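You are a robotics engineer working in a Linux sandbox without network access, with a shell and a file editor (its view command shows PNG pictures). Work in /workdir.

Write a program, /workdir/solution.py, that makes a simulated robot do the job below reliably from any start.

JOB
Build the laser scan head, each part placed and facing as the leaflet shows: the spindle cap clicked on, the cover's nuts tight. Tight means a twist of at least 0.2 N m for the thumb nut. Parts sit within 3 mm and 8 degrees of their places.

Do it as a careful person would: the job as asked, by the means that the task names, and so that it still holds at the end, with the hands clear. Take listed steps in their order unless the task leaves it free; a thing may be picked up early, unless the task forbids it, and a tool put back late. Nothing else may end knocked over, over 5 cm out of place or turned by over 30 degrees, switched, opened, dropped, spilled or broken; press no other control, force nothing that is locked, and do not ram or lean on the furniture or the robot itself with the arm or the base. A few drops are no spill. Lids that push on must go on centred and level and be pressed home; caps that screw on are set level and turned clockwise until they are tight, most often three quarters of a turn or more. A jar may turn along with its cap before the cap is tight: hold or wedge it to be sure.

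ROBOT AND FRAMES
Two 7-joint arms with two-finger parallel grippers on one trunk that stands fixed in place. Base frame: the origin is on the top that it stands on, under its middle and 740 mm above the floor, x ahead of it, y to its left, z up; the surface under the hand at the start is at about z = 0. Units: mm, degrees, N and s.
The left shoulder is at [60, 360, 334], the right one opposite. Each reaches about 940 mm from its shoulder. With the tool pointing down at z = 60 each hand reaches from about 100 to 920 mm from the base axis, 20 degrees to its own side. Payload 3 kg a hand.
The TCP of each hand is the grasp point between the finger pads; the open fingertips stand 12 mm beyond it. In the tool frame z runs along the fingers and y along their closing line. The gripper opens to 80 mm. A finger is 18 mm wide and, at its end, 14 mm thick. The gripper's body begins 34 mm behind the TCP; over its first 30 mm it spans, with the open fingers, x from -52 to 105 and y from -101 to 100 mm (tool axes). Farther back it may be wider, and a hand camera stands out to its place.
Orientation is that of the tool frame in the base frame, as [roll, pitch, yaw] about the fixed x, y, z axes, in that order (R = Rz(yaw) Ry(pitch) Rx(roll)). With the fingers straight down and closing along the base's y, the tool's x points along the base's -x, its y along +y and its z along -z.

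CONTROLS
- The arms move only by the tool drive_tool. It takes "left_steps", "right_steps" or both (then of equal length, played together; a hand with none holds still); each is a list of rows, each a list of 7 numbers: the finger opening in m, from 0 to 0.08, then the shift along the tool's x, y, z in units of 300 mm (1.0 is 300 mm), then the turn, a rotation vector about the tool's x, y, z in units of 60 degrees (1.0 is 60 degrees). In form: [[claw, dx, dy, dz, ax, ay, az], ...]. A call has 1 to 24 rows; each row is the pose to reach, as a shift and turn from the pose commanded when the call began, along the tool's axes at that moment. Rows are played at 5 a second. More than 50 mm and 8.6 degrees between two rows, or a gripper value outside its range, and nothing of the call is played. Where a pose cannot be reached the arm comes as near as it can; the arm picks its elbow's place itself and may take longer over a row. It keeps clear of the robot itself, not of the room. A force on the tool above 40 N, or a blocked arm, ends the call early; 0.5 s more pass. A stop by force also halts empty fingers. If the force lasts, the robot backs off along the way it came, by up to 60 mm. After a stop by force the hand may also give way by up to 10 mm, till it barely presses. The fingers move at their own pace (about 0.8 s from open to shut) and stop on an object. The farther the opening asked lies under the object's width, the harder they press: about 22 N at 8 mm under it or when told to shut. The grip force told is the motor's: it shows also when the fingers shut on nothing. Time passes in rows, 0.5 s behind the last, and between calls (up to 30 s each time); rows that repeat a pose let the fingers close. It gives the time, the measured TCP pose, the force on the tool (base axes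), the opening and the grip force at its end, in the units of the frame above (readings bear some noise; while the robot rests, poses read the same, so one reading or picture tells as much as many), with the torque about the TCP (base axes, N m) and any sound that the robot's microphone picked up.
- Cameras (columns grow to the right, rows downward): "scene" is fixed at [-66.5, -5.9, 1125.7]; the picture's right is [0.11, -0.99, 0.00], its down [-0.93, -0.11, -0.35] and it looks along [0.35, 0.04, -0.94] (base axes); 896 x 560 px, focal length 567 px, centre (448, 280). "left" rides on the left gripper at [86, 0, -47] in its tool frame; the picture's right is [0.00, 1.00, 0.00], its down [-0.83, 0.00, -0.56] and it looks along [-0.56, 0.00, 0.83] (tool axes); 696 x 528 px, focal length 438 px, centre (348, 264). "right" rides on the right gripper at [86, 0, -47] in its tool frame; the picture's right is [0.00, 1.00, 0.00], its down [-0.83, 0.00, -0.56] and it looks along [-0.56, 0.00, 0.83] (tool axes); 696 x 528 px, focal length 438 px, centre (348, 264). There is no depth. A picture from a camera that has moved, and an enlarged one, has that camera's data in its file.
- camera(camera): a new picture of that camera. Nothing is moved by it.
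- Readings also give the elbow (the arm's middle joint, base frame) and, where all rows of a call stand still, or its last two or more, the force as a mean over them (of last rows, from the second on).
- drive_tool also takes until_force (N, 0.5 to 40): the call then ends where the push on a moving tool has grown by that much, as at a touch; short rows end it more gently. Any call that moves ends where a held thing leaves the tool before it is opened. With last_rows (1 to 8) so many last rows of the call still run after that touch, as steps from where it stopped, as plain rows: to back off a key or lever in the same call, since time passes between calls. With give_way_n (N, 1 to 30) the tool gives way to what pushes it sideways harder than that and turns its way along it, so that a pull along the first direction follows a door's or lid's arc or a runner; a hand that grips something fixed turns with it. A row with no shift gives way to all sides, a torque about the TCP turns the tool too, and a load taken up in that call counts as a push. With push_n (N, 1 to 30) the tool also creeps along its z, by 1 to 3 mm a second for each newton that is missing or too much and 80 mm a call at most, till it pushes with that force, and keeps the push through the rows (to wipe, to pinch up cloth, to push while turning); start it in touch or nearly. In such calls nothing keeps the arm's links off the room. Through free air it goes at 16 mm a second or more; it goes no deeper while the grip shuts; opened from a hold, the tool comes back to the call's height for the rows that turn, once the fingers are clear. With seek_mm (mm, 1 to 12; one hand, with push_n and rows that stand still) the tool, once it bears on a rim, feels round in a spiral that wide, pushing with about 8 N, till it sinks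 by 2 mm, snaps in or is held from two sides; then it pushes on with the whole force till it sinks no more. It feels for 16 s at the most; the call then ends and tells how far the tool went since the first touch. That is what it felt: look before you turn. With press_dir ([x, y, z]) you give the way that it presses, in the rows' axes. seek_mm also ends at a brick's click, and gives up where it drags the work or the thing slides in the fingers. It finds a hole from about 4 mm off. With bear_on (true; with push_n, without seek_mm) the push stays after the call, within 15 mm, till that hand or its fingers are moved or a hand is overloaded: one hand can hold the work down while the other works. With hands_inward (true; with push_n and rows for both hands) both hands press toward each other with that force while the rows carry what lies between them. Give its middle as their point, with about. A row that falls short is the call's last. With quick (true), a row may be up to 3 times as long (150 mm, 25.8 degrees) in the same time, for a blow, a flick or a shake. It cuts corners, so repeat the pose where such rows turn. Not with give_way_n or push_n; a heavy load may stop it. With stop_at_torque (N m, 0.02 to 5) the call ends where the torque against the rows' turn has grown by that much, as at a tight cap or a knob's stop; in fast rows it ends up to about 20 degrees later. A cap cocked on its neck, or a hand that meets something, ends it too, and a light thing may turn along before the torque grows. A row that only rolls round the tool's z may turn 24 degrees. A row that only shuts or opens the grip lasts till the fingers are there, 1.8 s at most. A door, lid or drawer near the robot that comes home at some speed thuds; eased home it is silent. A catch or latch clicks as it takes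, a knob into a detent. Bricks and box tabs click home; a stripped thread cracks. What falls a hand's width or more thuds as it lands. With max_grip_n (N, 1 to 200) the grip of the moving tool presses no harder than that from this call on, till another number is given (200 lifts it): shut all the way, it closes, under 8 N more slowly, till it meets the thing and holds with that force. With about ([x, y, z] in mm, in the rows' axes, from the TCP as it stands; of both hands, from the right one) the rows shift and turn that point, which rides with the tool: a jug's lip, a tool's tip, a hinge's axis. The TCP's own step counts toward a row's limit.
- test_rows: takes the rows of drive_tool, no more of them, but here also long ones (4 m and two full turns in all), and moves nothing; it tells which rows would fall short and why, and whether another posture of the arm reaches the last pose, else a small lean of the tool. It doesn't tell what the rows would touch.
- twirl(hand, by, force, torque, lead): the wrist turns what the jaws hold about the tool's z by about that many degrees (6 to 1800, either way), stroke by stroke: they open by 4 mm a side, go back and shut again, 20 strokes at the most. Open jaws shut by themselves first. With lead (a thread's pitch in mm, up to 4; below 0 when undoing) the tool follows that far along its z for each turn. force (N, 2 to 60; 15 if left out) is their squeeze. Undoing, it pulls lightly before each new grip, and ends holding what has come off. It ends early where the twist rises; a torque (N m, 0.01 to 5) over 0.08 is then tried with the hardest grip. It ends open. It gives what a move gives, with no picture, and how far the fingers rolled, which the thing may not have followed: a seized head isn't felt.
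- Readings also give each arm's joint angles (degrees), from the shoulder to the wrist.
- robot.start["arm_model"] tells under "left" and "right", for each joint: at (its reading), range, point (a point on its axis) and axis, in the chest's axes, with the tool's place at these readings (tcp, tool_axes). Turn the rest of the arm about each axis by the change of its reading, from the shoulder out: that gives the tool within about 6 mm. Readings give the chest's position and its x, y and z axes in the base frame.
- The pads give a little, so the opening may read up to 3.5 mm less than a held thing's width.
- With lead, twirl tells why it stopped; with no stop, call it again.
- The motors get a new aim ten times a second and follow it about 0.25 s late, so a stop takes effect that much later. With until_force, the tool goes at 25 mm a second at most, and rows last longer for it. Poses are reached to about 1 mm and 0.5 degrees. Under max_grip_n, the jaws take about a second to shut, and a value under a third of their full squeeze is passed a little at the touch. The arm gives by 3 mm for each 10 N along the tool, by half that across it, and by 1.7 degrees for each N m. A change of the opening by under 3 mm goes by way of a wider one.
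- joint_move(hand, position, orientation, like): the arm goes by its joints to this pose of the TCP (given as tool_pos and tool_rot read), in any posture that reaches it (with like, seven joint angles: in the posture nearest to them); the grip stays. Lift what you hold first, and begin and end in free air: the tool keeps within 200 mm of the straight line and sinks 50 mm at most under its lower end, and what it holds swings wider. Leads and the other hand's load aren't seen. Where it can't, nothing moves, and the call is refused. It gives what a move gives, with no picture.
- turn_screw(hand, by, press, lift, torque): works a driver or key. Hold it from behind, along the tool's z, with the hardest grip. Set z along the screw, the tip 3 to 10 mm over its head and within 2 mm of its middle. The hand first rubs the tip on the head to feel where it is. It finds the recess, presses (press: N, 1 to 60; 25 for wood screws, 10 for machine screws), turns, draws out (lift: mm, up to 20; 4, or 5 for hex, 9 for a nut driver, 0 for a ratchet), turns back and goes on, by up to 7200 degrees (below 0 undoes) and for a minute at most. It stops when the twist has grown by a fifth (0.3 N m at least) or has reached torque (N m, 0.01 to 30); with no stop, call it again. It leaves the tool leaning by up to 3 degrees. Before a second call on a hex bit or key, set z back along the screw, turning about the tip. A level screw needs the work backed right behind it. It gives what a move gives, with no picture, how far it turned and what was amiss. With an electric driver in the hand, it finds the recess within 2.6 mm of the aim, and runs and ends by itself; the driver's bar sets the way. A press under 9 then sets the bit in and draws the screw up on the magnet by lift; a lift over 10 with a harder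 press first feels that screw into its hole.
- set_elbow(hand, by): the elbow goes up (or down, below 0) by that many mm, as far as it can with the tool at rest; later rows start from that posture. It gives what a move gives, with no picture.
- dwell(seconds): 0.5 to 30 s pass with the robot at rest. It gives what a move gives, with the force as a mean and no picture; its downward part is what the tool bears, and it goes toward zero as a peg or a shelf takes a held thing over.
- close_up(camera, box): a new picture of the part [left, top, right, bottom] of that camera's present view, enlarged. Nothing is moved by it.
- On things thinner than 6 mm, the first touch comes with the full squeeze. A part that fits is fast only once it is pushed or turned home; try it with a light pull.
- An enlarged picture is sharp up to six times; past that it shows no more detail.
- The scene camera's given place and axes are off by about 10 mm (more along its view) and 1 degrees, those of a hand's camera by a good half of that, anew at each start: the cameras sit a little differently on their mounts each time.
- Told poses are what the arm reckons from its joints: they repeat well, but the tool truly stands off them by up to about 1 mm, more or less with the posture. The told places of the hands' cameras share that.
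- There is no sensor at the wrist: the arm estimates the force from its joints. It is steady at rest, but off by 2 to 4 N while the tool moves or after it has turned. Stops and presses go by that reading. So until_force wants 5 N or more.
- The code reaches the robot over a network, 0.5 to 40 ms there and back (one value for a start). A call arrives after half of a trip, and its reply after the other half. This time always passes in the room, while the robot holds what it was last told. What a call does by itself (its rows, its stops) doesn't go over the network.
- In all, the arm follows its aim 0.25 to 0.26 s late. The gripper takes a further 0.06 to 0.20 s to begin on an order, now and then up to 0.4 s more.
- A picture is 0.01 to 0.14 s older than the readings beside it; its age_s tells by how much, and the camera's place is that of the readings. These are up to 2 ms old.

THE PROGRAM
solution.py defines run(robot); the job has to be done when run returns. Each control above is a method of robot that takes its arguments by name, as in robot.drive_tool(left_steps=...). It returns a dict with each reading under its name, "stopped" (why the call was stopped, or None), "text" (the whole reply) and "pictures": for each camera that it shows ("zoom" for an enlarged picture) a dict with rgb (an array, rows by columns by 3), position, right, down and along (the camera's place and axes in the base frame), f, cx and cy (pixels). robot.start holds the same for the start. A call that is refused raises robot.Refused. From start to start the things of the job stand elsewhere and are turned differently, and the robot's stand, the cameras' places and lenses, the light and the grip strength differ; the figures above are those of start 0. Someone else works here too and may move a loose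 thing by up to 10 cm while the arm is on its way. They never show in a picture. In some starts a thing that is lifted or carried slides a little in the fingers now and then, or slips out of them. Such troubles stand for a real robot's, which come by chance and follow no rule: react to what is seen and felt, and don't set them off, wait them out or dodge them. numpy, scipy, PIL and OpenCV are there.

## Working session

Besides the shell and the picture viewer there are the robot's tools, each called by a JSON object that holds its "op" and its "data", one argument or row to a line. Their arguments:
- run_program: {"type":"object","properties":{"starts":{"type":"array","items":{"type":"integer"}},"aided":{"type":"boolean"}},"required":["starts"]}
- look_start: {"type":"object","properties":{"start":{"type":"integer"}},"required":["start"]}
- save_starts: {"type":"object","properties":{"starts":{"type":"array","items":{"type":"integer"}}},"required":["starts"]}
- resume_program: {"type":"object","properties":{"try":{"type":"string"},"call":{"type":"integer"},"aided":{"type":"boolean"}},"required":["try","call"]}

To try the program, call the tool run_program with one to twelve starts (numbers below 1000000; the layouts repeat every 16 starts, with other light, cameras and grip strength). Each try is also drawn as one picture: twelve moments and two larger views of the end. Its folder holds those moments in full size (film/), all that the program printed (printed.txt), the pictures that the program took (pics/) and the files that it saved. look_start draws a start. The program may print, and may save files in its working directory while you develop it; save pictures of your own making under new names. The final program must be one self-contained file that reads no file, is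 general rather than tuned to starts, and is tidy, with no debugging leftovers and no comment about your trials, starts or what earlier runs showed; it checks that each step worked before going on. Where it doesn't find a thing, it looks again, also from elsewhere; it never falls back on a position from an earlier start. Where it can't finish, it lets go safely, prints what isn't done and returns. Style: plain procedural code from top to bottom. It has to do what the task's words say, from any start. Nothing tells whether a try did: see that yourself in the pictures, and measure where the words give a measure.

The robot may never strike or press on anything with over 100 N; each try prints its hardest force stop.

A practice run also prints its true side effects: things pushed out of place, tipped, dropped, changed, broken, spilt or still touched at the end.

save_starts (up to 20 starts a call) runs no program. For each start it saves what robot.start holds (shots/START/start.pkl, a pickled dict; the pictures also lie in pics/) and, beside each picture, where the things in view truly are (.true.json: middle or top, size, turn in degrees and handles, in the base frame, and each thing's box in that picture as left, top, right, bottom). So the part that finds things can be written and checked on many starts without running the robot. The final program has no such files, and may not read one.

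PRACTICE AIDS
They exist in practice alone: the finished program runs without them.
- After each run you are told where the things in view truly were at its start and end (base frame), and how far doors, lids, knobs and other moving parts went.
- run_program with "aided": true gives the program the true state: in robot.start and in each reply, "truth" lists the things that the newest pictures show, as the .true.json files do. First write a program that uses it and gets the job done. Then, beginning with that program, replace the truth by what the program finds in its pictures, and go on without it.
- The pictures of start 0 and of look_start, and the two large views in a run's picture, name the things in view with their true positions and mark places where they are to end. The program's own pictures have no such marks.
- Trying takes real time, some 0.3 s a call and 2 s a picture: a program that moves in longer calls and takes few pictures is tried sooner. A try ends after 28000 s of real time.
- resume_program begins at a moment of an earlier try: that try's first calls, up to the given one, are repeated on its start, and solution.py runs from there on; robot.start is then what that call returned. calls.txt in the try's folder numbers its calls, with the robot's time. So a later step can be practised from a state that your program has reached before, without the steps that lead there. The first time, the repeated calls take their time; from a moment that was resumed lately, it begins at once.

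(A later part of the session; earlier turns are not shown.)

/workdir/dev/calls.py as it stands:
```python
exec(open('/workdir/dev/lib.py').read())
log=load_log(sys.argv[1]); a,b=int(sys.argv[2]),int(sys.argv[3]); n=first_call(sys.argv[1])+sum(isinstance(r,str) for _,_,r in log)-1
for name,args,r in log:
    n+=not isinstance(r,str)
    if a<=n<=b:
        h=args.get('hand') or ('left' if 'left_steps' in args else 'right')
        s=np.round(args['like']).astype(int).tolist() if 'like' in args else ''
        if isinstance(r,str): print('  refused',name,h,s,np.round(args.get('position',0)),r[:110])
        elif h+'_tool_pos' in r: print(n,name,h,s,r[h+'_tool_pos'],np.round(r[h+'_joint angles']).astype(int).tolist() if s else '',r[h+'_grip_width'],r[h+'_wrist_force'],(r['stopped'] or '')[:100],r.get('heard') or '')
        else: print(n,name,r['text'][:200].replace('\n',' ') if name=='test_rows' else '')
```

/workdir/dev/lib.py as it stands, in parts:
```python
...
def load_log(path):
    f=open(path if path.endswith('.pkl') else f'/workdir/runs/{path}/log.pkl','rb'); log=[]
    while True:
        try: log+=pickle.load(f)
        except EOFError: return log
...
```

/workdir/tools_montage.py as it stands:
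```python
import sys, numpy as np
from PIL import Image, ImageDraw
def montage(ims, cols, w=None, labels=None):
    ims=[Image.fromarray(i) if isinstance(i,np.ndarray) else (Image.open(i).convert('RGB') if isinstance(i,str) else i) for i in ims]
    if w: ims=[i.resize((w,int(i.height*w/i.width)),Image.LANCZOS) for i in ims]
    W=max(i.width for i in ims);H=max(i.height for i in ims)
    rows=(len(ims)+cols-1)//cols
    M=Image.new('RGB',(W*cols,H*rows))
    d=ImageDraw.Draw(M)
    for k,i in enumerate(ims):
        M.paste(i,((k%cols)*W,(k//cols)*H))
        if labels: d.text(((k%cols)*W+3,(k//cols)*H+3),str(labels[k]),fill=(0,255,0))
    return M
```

View /workdir/runs/031_start102/film.png

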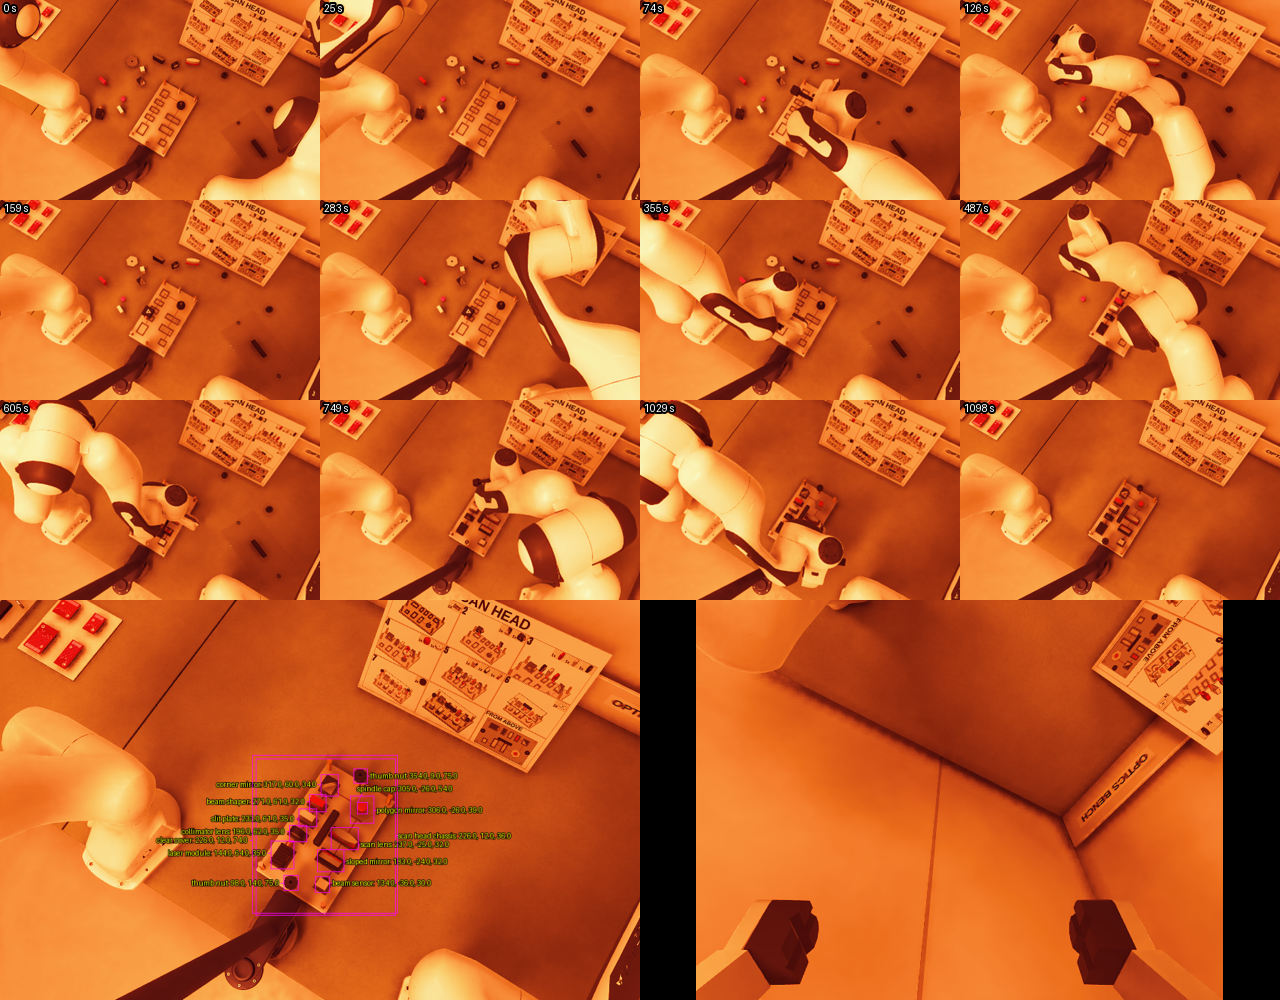

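```bash
cd /workdir && sed -n '/^\[21[0-9]\]/,/^\[57[0-9]\]/p' runs/031_start98/notes.txt | grep -v lies | cut -c1-190; python dev/calls.py 031_start98 264 272 | cut -c1-330; echo; head -40 runs/031_start101/notes.txt | cut -c1-150; echo; sed -n '/^\[56[0-9]\]/,$p' runs/031_start102/notes.txt | cut -c1-170
```

```text
[210] chassis 0.88 [0.16 0.34 0.49] [ 0.18 -0.03  0.04]
[210] hold 0.83 [0.02 0.23 0.01] [0.01 0.01 0.01] at [359.19 -70.13  66.9 ] yaw 8.4 tilt 0.2
[212] down True [0.16 0.18 0.15] [-0.3, -2.2, 2.2] None
[215] chassis 0.75 [ 0.04 -0.29 -0.6 ] [-0.17  0.   -0.05]
[215] seated 0.95 [0.25 0.24 0.58] [-0.35 -0.19 -0.1 ] at [359.58 -70.4   31.36] yaw 8.4 tilt 0.2
[215] PLAN spindle cap ('spindle cap', 'right', 'seat', 2.8, 31.0, 180, [77.0, 23.0, 0.0, 125.0, 0.0, 32.0, 9.0])
[219] find again spindle cap 866 0.89 at [186.77 187.63  -0.01] yaw -0.5 tilt 0.0
[221] find again spindle cap -487 0.0 at [186.77 187.63  -0.01] yaw 0.3 tilt 0.0
[256] chassis anew [(0.7, [1.0, 0.1]), (0.69, [1.0, 0.1])]
[256] leads spindle cap [(1026, [157.0, 127.0]), (27, [258.0, 89.0]), (-25, [444.0, 206.0])]
[265] PLAN spindle cap ('spindle cap', 'right', 'seat', 2.9, 31.0, 180, [79.0, 15.0, 0.0, 138.0, 0.0, 27.0, 90.0])
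[266] REFUSED pick None
[266] PLAN spindle cap ('spindle cap', 'right', 'seat', 4.9, 31.0, 180, [79.0, 15.0, 0.0, 138.0, 0.0, 27.0, 67.0])
[267] REFUSED pick None
[267] PLAN spindle cap ('spindle cap', 'right', 'seat', 6.9, 31.0, 180, [79.0, 15.0, 0.0, 138.0, 0.0, 27.0, 45.0])
[268] REFUSED pick None
[268] PLAN spindle cap ('spindle cap', 'left', 'seat', 7.9, 31.0, 165, [49.0, -9.0, 22.0, 168.0, 2.0, 35.0, -10.0])
[277] find again spindle cap 848 0.89 at [156.53 126.18   0.52] yaw 56.2 tilt 0.0
[279] find again spindle cap 904 0.91 at [156.42 126.31   0.61] yaw 56.3 tilt 0.0
[281] shut 19.2 of 20 31.1
[283] lifted 19.2 [1.8, 2.5, -0.9] None
[287] hold 0.73 [-0.02 -0.12  0.32] [ 0.01 -0.   -0.02] at [156.36 125.64  90.  ] yaw 56.6 tilt 0.4
[289] stood True [-0.51  0.16 -0.14] [1.1, 0.4, -1.1]
[326] chassis anew [(0.62, [0.2, 0.2]), (0.62, [0.2, 0.2])]
[326] leads spindle cap [(1144, [156.0, 126.0]), (23, [269.0, 97.0]), (-46, [410.0, -113.0])]
[336] PLAN spindle cap ('spindle cap', 'left', 'seat', 7.9, 31.0, 165, [63.0, -8.0, 7.0, 168.0, -2.0, 35.0, -7.0])
[345] find again spindle cap 867 0.89 at [155.49 125.69   0.35] yaw -34.0 tilt 0.0
[347] find again spindle cap 895 0.89 at [155.62 125.94   0.61] yaw -34.0 tilt 0.0
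[349] shut 19.2 of 20 30.7
[351] lifted 19.2 [0.3, 0.1, -0.4] None
[355] hold 0.8 [-0.02 -0.44  0.17] [ 0.05 -0.07  0.  ] at [155.04 125.28  89.55] yaw -33.3 tilt 0.3
[357] stood True [0.03 0.08 0.19] [0.8, -1.6, 1.7]
[393] chassis anew [(0.65, [0.1, 0.2]), (0.65, [0.1, 0.2])]
[393] leads spindle cap [(858, [156.0, 126.0]), (-40, [269.0, 96.0]), (-62, [137.0, -138.0])]
[403] PLAN spindle cap ('spindle cap', 'left', 'seat', 7.9, 31.0, 165, [58.0, -8.0, 12.0, 168.0, -1.0, 35.0, -8.0])
[412] find again spindle cap 838 0.89 at [155.9  125.21   0.48] yaw 55.6 tilt 0.0
[414] find again spindle cap 899 0.89 at [155.68 125.4    0.74] yaw 55.6 tilt 0.0
[416] shut 19.2 of 20 30.8
[418] lifted 19.2 [-0.1, 1.1, -4.8] None
[422] hold 0.76 [ 0.22 -0.32  0.6 ] [ 0.05 -0.01  0.01] at [154.93 124.92  89.82] yaw 56.0 tilt 0.4
[424] stood True [-0.12 -0.3  -0.12] [-1.9, -1.1, -2.0]
[460] chassis anew [(0.72, [0.4, 0.1]), (0.72, [0.4, 0.1])]
[460] leads spindle cap [(1063, [155.0, 125.0]), (34, [258.0, 98.0]), (-16, [444.0, 206.0])]
[469] PLAN spindle cap ('spindle cap', 'left', 'seat', 7.7, 31.0, 165, [70.0, -9.0, -5.0, 169.0, 6.0, 34.0, 12.0])
[478] find again spindle cap 852 0.89 at [155.85 124.6    0.4 ] yaw -92.2 tilt 0.0
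[480] find again spindle cap 883 0.89 at [155.54 124.46   0.72] yaw -92.9 tilt 0.0
[482] shut 19.0 of 20 31.0
[484] lifted 19.0 [1.7, -1.9, -2.5] None
[488] hold 0.84 [-0.05 -0.05 -0.09] [-0.02 -0.13 -0.04] at [155.43 123.9   89.99] yaw -92.2 tilt 0.2
[490] stood True [ 0.36 -0.78  0.1 ] [-0.8, 2.1, -2.0]
[526] chassis anew [(0.64, [0.4, 0.3]), (0.64, [0.4, 0.3])]
[526] leads spindle cap [(1184, [156.0, 124.0]), (21, [269.0, 97.0]), (-46, [410.0, -113.0])]
[536] PLAN spindle cap ('spindle cap', 'left', 'seat', 7.6, 31.0, 165, [73.0, -8.0, -9.0, 169.0, 6.0, 34.0, 12.0])
[545] find again spindle cap 869 0.89 at [156.21 123.62   0.37] yaw 177.3 tilt 0.0
[547] find again spindle cap 899 0.89 at [155.9  123.77   0.67] yaw 177.3 tilt 0.0
[549] shut 19.0 of 20 30.8
[551] lifted 19.0 [-1.5, 1.4, -1.0] None
[554] chassis 0.82 [-0.5  -0.19 -0.08] [ 0.05  0.09 -0.02]
[554] hold 0.85 [-0.06  0.06 -0.01] [-0.04 -0.05 -0.06] at [359.7  -70.29 135.77] yaw 166.0 tilt 0.3
[556] chassis 0.86 [ 0.14  0.2  -0.01] [0.02 0.08 0.02]
[556] hold 0.87 [ 0.16 -0.19  0.24] [-0.   -0.04 -0.02] at [358.88 -69.59  66.68] yaw 166.0 tilt 0.2
[558] down False [-0.17 -0.24  2.35] [-2.9, 1.6, 7.6] None
[563] click 25 None [ 0.43 -1.84 -6.32] [-9.2, 5.4, 24.7] None
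[566] click 30 None [ 1.43 -1.94 -6.72] [-4.9, 7.1, 30.3] None
[569] chassis 0.82 [-0.3   0.14 -0.24] [-0.02 -0.08  0.01]
[569] seated 0.89 [-0.08  0.    0.77] [ 0.03  0.21 -0.27] at [358.87 -69.54  45.52] yaw 165.8 tilt 0.1
[569] PLAN beam sensor ('beam sensor', 'right', 'stand', 4.2, 33.0, 180, [27.0, 28.0, 59.0, 135.0, -41.0, 37.0, -147.0])
[577] find again beam sensor 1016 0.9 at [ 68.91 139.01  -0.02] yaw 85.1 tilt 0.0
264 close_up 
265 close_up 
266 drive_tool right  [89.4, 151.3, 151.8]  31.5 [-2.5, 1.8, -0.1]  
267 drive_tool right  [89.4, 151.3, 151.8]  31.5 [-2.6, 1.6, 0.4]  
268 drive_tool right  [89.4, 151.3, 151.8]  31.5 [-2.6, 1.7, 0.0]  
269 joint_move right [12, 36, 62, 129, -53, 73, -195] [244.5, 43.7, 102.5] [12, 36, 62, 129, -52, 73, -196] 31.5 [-2.7, 0.4, 0.2]  
270 joint_move right [10, 16, 41, 131, -35, 72, -184] [381.7, -79.5, 153.0] [10, 16, 41, 131, -35, 72, -184] 31.5 [-1.6, 0.4, 0.2]  
271 joint_move right [7, -25, 0, 135, 0, 70, -163] [475.8, -311.7, 394.7] [8, -25, -1, 135, 0, 70, -163] 31.5 [-2.5, -1.3, -0.6]  
272 joint_move right [0, -42, 0, 100, 0, 122, -120] [279.6, -359.5, 690.9] [-2, -42, 1, 100, 1, 122, -121] 31.5 [-1.3, -1.1, -1.8]  

[36] sighting left 35901 0.86
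[38] sighting left 33000 0.51
[40] sighting left 22436 0.81
[42] sighting left 21391 0.8
[44] sighting left 15082 0.8
[44] mount left [ -5.28   1.13 -13.34  -0.22   0.32  -0.04  -0.58  -5.4    0.11  -0.03   0.06   1.16] worst 3.87
[49] sighting right 60445 0.81
[51] sighting right 56067 0.82
[53] sighting right 39950 0.76
[55] sighting right 32250 0.76
[57] sighting right 36830 0.77
[57] mount right [-1.62  3.05  2.42  1.19 -0.35  0.01 -1.17 -0.69 -0.02 -0.01  0.03 -0.29] worst 0.41
[90] sighting left 61326 0.86
[92] sighting left 51261 0.84
[94] sighting left 38140 0.82
[96] sighting left 37354 0.82
[98] sighting left 34464 0.8
[98] mount left [ -4.86   1.15 -14.95  -0.13   0.31   0.13   2.91   3.74   0.26   0.     0.05  -0.28] worst 0.7
[98] laser module 2626 at [536.64 319.97   0.  ] yaw -33.5 tilt 0.0
[98] scan lens 2237 at [340.75 255.8    0.  ] yaw 72.7 tilt 0.0
[98] sloped mirror 1954 at [263.53 226.31   0.  ] yaw -37.7 tilt 0.0
[98] beam shaper 1802 at [354.76 390.43   0.  ] yaw 68.6 tilt 0.0
[98] corner mirror 1447 at [173.73 508.01   0.  ] yaw -125.8 tilt 0.0
[98] slit plate 1193 at [260.12 348.72   0.  ] yaw -4.0 tilt 0.0
[98] polygon mirror 1098 at [442.66 297.29   0.  ] yaw 47.1 tilt 0.0
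[98] thumb nut 1 1030 at [ 494.25 -264.48    0.  ] yaw 13.3 tilt 0.0
[98] thumb nut 2 1029 at [506.   -29.48   0.  ] yaw -0.6 tilt 0.0
[98] beam sensor 1017 at [476.05 427.33   0.  ] yaw 117.2 tilt 0.0
[98] spindle cap 942 at [210.3  229.52   0.  ] yaw 0.2 tilt 0.0
[98] collimator lens 900 at [419.26 374.47   0.  ] yaw 76.9 tilt 0.0
[98] PLAN laser module ('laser module', 'left', 'seat', 0.7, 37.0, 180, [5.0, 11.0, 0.0, 142.0, -0.0, 28.0, -29.0])
[102] find again laser module 2566 0.86 at [536.6  320.66   0.43] yaw -33.5 tilt 0.0
[104] find again laser module 2789 0.8 at [536.61 320.48   0.32] yaw -33.5 tilt 0.0
[106] shut 25.8 of 26 27.6
[108] lifted 25.8 [-0.8, 0.0, -1.1] None
[111] chassis 0.85 [-0.06 -0.07  0.77] [ 0.14  0.1  -0.05]
[111] SLID 0.59 0.92
[111] hold 0.92 [-2.99  1.32 -0.54] [ 0.13 -0.02  0.41] at [294.82 -68.98 104.66] yaw 141.3 tilt 0.1
[113] chassis 0.78 [ 0.23 -0.04  0.1 ] [-0.11 -0.01  0.11]
[113] hold 0.92 [ 0.14 -0.09 -0.15] [ 0.06 -0.05 -0.31] at [298.59 -69.25  32.71] yaw 141.2 tilt 0.1

[560] stroke 152 -15 51 None [ 0.15 -0.05  0.04] [-0.8, 0.7, -0.7] 26.1 0 None
[562] stroke 202 -15 51 None [-0.04  0.03  0.14] [0.4, -0.8, -1.3] 26.5 0 None
[564] stroke 253 -15 51 None [0.18 0.05 0.14] [-0.6, -0.3, -1.3] 26.5 0 None
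[587] stroke 780 -15 0 stopped in row 1 (left hand): the force on the tool passed its limit at 40 N (the readings are from after the stop); the commanded pose is now the 
[627] stroke 1690 -15 50 None [ 0.36  0.9  -1.06] [-4.3, 6.8, 7.6] 24.6 1 None
[629] stroke 1740 -15 51 None [ 0.86  0.71 -0.56] [-2.5, 3.1, 0.1] 24.6 1 None
[631] stroke 1791 -15 50 None [ 1.15  0.26 -0.66] [-5.3, 0.3, -2.3] 24.6 1 None
[633] stroke 1841 -15 50 None [ 1.59  0.2  -0.46] [-2.8, -0.3, -7.3] 24.6 1 None
[635] stroke 1892 -15 51 None [ 1.4  -0.16 -1.76] [-8.2, 14.0, 23.9] 24.6 1 None
[637] stroke 1942 -15 51 None [ 1.84  0.62 -1.06] [-5.2, -2.4, -5.3] 24.6 1 None
[639] stroke 1993 -15 50 None [ 1.56  0.1  -1.36] [-5.0, -0.5, -4.8] 24.6 1 None
[642] stroke 2043 -15 50 None [ 0.88  0.57 -1.87] [-4.3, 3.7, -0.1] 24.6 1 None
[644] stroke 2075 -15 32 STOP [ 0.94  1.06 -0.46] [-2.0, 2.1, 5.5] 24.6 1 None
[646] stroke 2095 -16 7 STOP [ 0.42  1.71 -0.66] [1.1, 0.8, 1.2] 25.7 1 None
[649] stroke 2115 -15 1 STOP [-0.11  1.34 -0.46] [-1.3, 7.4, 7.4] 24.6 1 None
[652] chassis 0.23 [-0.17  0.48  1.38] [ 0.03  0.18 -0.75]
[687] chassis anew [(0.69, [3.7, 1.0]), (0.69, [3.7, 1.0])]
[687] leads thumb nut 2 [(197, [59.0, -18.0]), (61, [603.0, 141.0]), (32, [60.0, 6.0])]
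[707]   lies False thumb nut 2 -156 0.07 [0.82 0.22 0.54] at [ 61.4  -21.01   7.82] yaw -57.6 tilt 57.5
[707]   lies False thumb nut 2 -208 0.06 [-0.38 -0.92  0.  ] at [ 53.83 -39.21  13.16] yaw 61.3 tilt 89.9
[707]   lies True thumb nut 2 -31 0.1 [-0.38 -0.67 -0.64] at [ 46.39 -35.33  16.73] yaw -3.4 tilt 129.8
[707]   lies True thumb nut 2 -196 0.05 [-0.53 -0.8  -0.29] at [ 50.32 -27.36  17.39] yaw -24.2 tilt 106.9
[731]   lies False thumb nut 2 847 0.78 [-0. -0.  1.] at [98.31 15.62 65.94] yaw -166.0 tilt 0.4
[731]   lies False thumb nut 2 847 0.78 [-0. -0.  1.] at [98.31 15.62 65.94] yaw -166.1 tilt 0.4
[753]   lies False thumb nut 2 980 0.63 [-0.    0.01  1.  ] at [97.89 15.22 65.93] yaw 57.1 tilt 0.8
[753]   lies False thumb nut 2 968 0.63 [-0.01 -0.    1.  ] at [97.89 15.22 65.93] yaw -32.9 tilt 0.8
[753]   lies True thumb nut 2 962 0.65 [-0.02 -0.01  1.  ] at [97.8  15.24 65.94] yaw -52.1 tilt 1.1
[753]   lies True thumb nut 2 983 0.63 [-0.    0.01  1.  ] at [97.89 15.2  65.92] yaw 57.2 tilt 0.7
```

```bash
cd /workdir && cat > /tmp/capz.py <<'EOF'
exec(open('/workdir/dev/lib.py').read())
for f in sorted(glob.glob('/workdir/runs/028*/log.pkl'))+['/workdir/runs/029_start88/log.pkl']:
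    log=load_log(f); seq=[]
    for n,a,r in log:
        if isinstance(r,str): continue
        if 'snap' in str(r.get('heard')) or 'pop' in str(r.get('heard')): seq.append((r['heard'],'push' if a.get('push_n') else 'uf' if a.get('until_force') else 'free'))
        for t in r.get('truth') or []:
            if t['name']=='spindle cap' and 40<t['foot_top_z'][0]<50:
                v=(t['centre'][2],*t['foot_top_z'],t['tilt'])
                if not seq or seq[-1]!=v: seq.append(v)
    print(f.split('/')[-2],seq)
EOF
python /tmp/capz.py | cut -c1-300
```

```text
028_start64 [(55.0, 48.0, 63.0, 0), ('snap', 'push'), (54.0, 46.0, 61.0, 0)]
028_start65 [('snap', 'uf'), (54.0, 46.0, 61.0, 0)]
028_start66 [('snap', 'uf'), (54.0, 46.0, 61.0, 0), (57.0, 49.0, 65.0, 3), (54.0, 46.0, 61.0, 0)]
028_start67 []
028_start69 [(55.0, 47.0, 62.0, 0), ('snap', 'free'), (55.0, 48.0, 63.0, 0), (55.0, 47.0, 63.0, 0), (55.0, 47.0, 62.0, 0)]
028_start71 [(55.0, 47.0, 63.0, 0), (55.0, 48.0, 63.0, 0), ('snap', 'push'), (54.0, 46.0, 61.0, 0)]
028_start75 [('snap', 'uf'), (54.0, 46.0, 61.0, 0), (56.0, 48.0, 64.0, 2), (54.0, 46.0, 61.0, 0)]
028_start77 [(55.0, 47.0, 63.0, 1), (55.0, 48.0, 63.0, 0), (55.0, 45.0, 65.0, 13), (55.0, 48.0, 63.0, 0), (55.0, 45.0, 66.0, 13), (55.0, 48.0, 63.0, 0), (55.0, 45.0, 66.0, 13), ('snap', 'free'), (55.0, 47.0, 63.0, 1), (55.0, 47.0, 63.0, 0), (55.0, 47.0, 62.0, 0)]
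028_start78 [(55.0, 47.0, 62.0, 0), (55.0, 48.0, 63.0, 0), ('snap', 'push'), (54.0, 46.0, 61.0, 0)]
028_start79 [(55.0, 47.0, 62.0, 0), (55.0, 48.0, 63.0, 0), ('snap', 'push'), (54.0, 46.0, 62.0, 1), (54.0, 46.0, 61.0, 0)]
029_start88 [(55.0, 47.0, 62.0, 0), ('snap', 'free'), (55.0, 48.0, 63.0, 0), (55.0, 47.0, 63.0, 0), (55.0, 47.0, 62.0, 0)]
```

```bash
cd /workdir && wc -l src/*.py && cat build.sh && cat src/90_run.py
```

```text
    88 src/00_head.py
    88 src/10_shapes.py
   170 src/15_things.py
    86 src/20_edges.py
   109 src/30_arm.py
   245 src/40_motion.py
    70 src/45_views.py
   134 src/50_search.py
   183 src/60_survey.py
    68 src/62_lost.py
   277 src/65_plans.py
   441 src/70_handling.py
    46 src/90_run.py
  2005 total
#!/bin/bash
# ./build.sh [dev|final] [extra file]
cd /workdir
if [ "$1" = final ]; then cat src/*.py | grep -v '# DEV$' > solution.py; else cat src/*.py dev/notes.py $2 dev/wrap.py > solution.py; fi
python -c "import ast;ast.parse(open('solution.py').read())" && wc -l solution.py

# ---------------------------------------------------------------- the job

def set_up(robot):
    """All that the program knows. Until the room has been seen, it is taken to be as tight as it could be."""
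    start = robot.start
    cell = {"robot": robot, "readings": start, "things": {}, "built": [], "loose": set(FASTENERS), "rounds": 0,
            "arms": {hand: read_arm(start, hand) for hand in HANDS}, "held": dict.fromkeys(HANDS), "widths": {},
            "opening": dict.fromkeys(HANDS, 80.0), "mounts": {hand: np.eye(4) for hand in HANDS},
            "offsets": {hand: camera_offset(start, hand) for hand in HANDS},
            "picture size": {hand: start["pictures"][hand]["rgb"].shape[:2] for hand in HANDS},
            "walls": [np.array([0, 1, 0, 490.0]), np.array([-1, 0, 0, 750.0])], "refused": []}
    cell["stand"] = build([(corners, GREY) for corners in stand_solids(cell)], 4.0)
    collars = build([(prism(ring(101) + arm["shoulder"][:2], (32, 150)), GREY) for arm in cell["arms"].values()], 4.0)
    cell["keep off"] = np.vstack([model[points] for model in (cell["stand"], collars) for points in ("points", "skin")])
    return cell


def raise_hands(cell):
    for hand in HANDS:
        glide(cell, hand, shift(z=400 - tool_pose(cell, hand)[2, 3]) @ tool_pose(cell, hand), 40)


def build_up(cell):
    """Installs the parts in the leaflet's order, up to the first that fails."""
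    for name in [name for name in HOMES if name not in cell["built"]]:
        if not install(cell, name):
            return
        cell["built"].append(name)
        set_chassis(cell, cell["things"]["chassis"])


def run(robot):
    cell = set_up(robot)
    try:
        raise_hands(cell)
        if get_bearings(cell):
            build_up(cell)
    except robot.Refused as refusal:
        print("The robot refused a move:", refusal)
    for hand in HANDS:
        if holds(cell, hand):
            lay_down(cell, hand)
        park(cell, hand)
    left = [name for name in HOMES if name not in cell["built"]]
    print("Not done: " + ", ".join(left) if left else "The scan head is built.")
```

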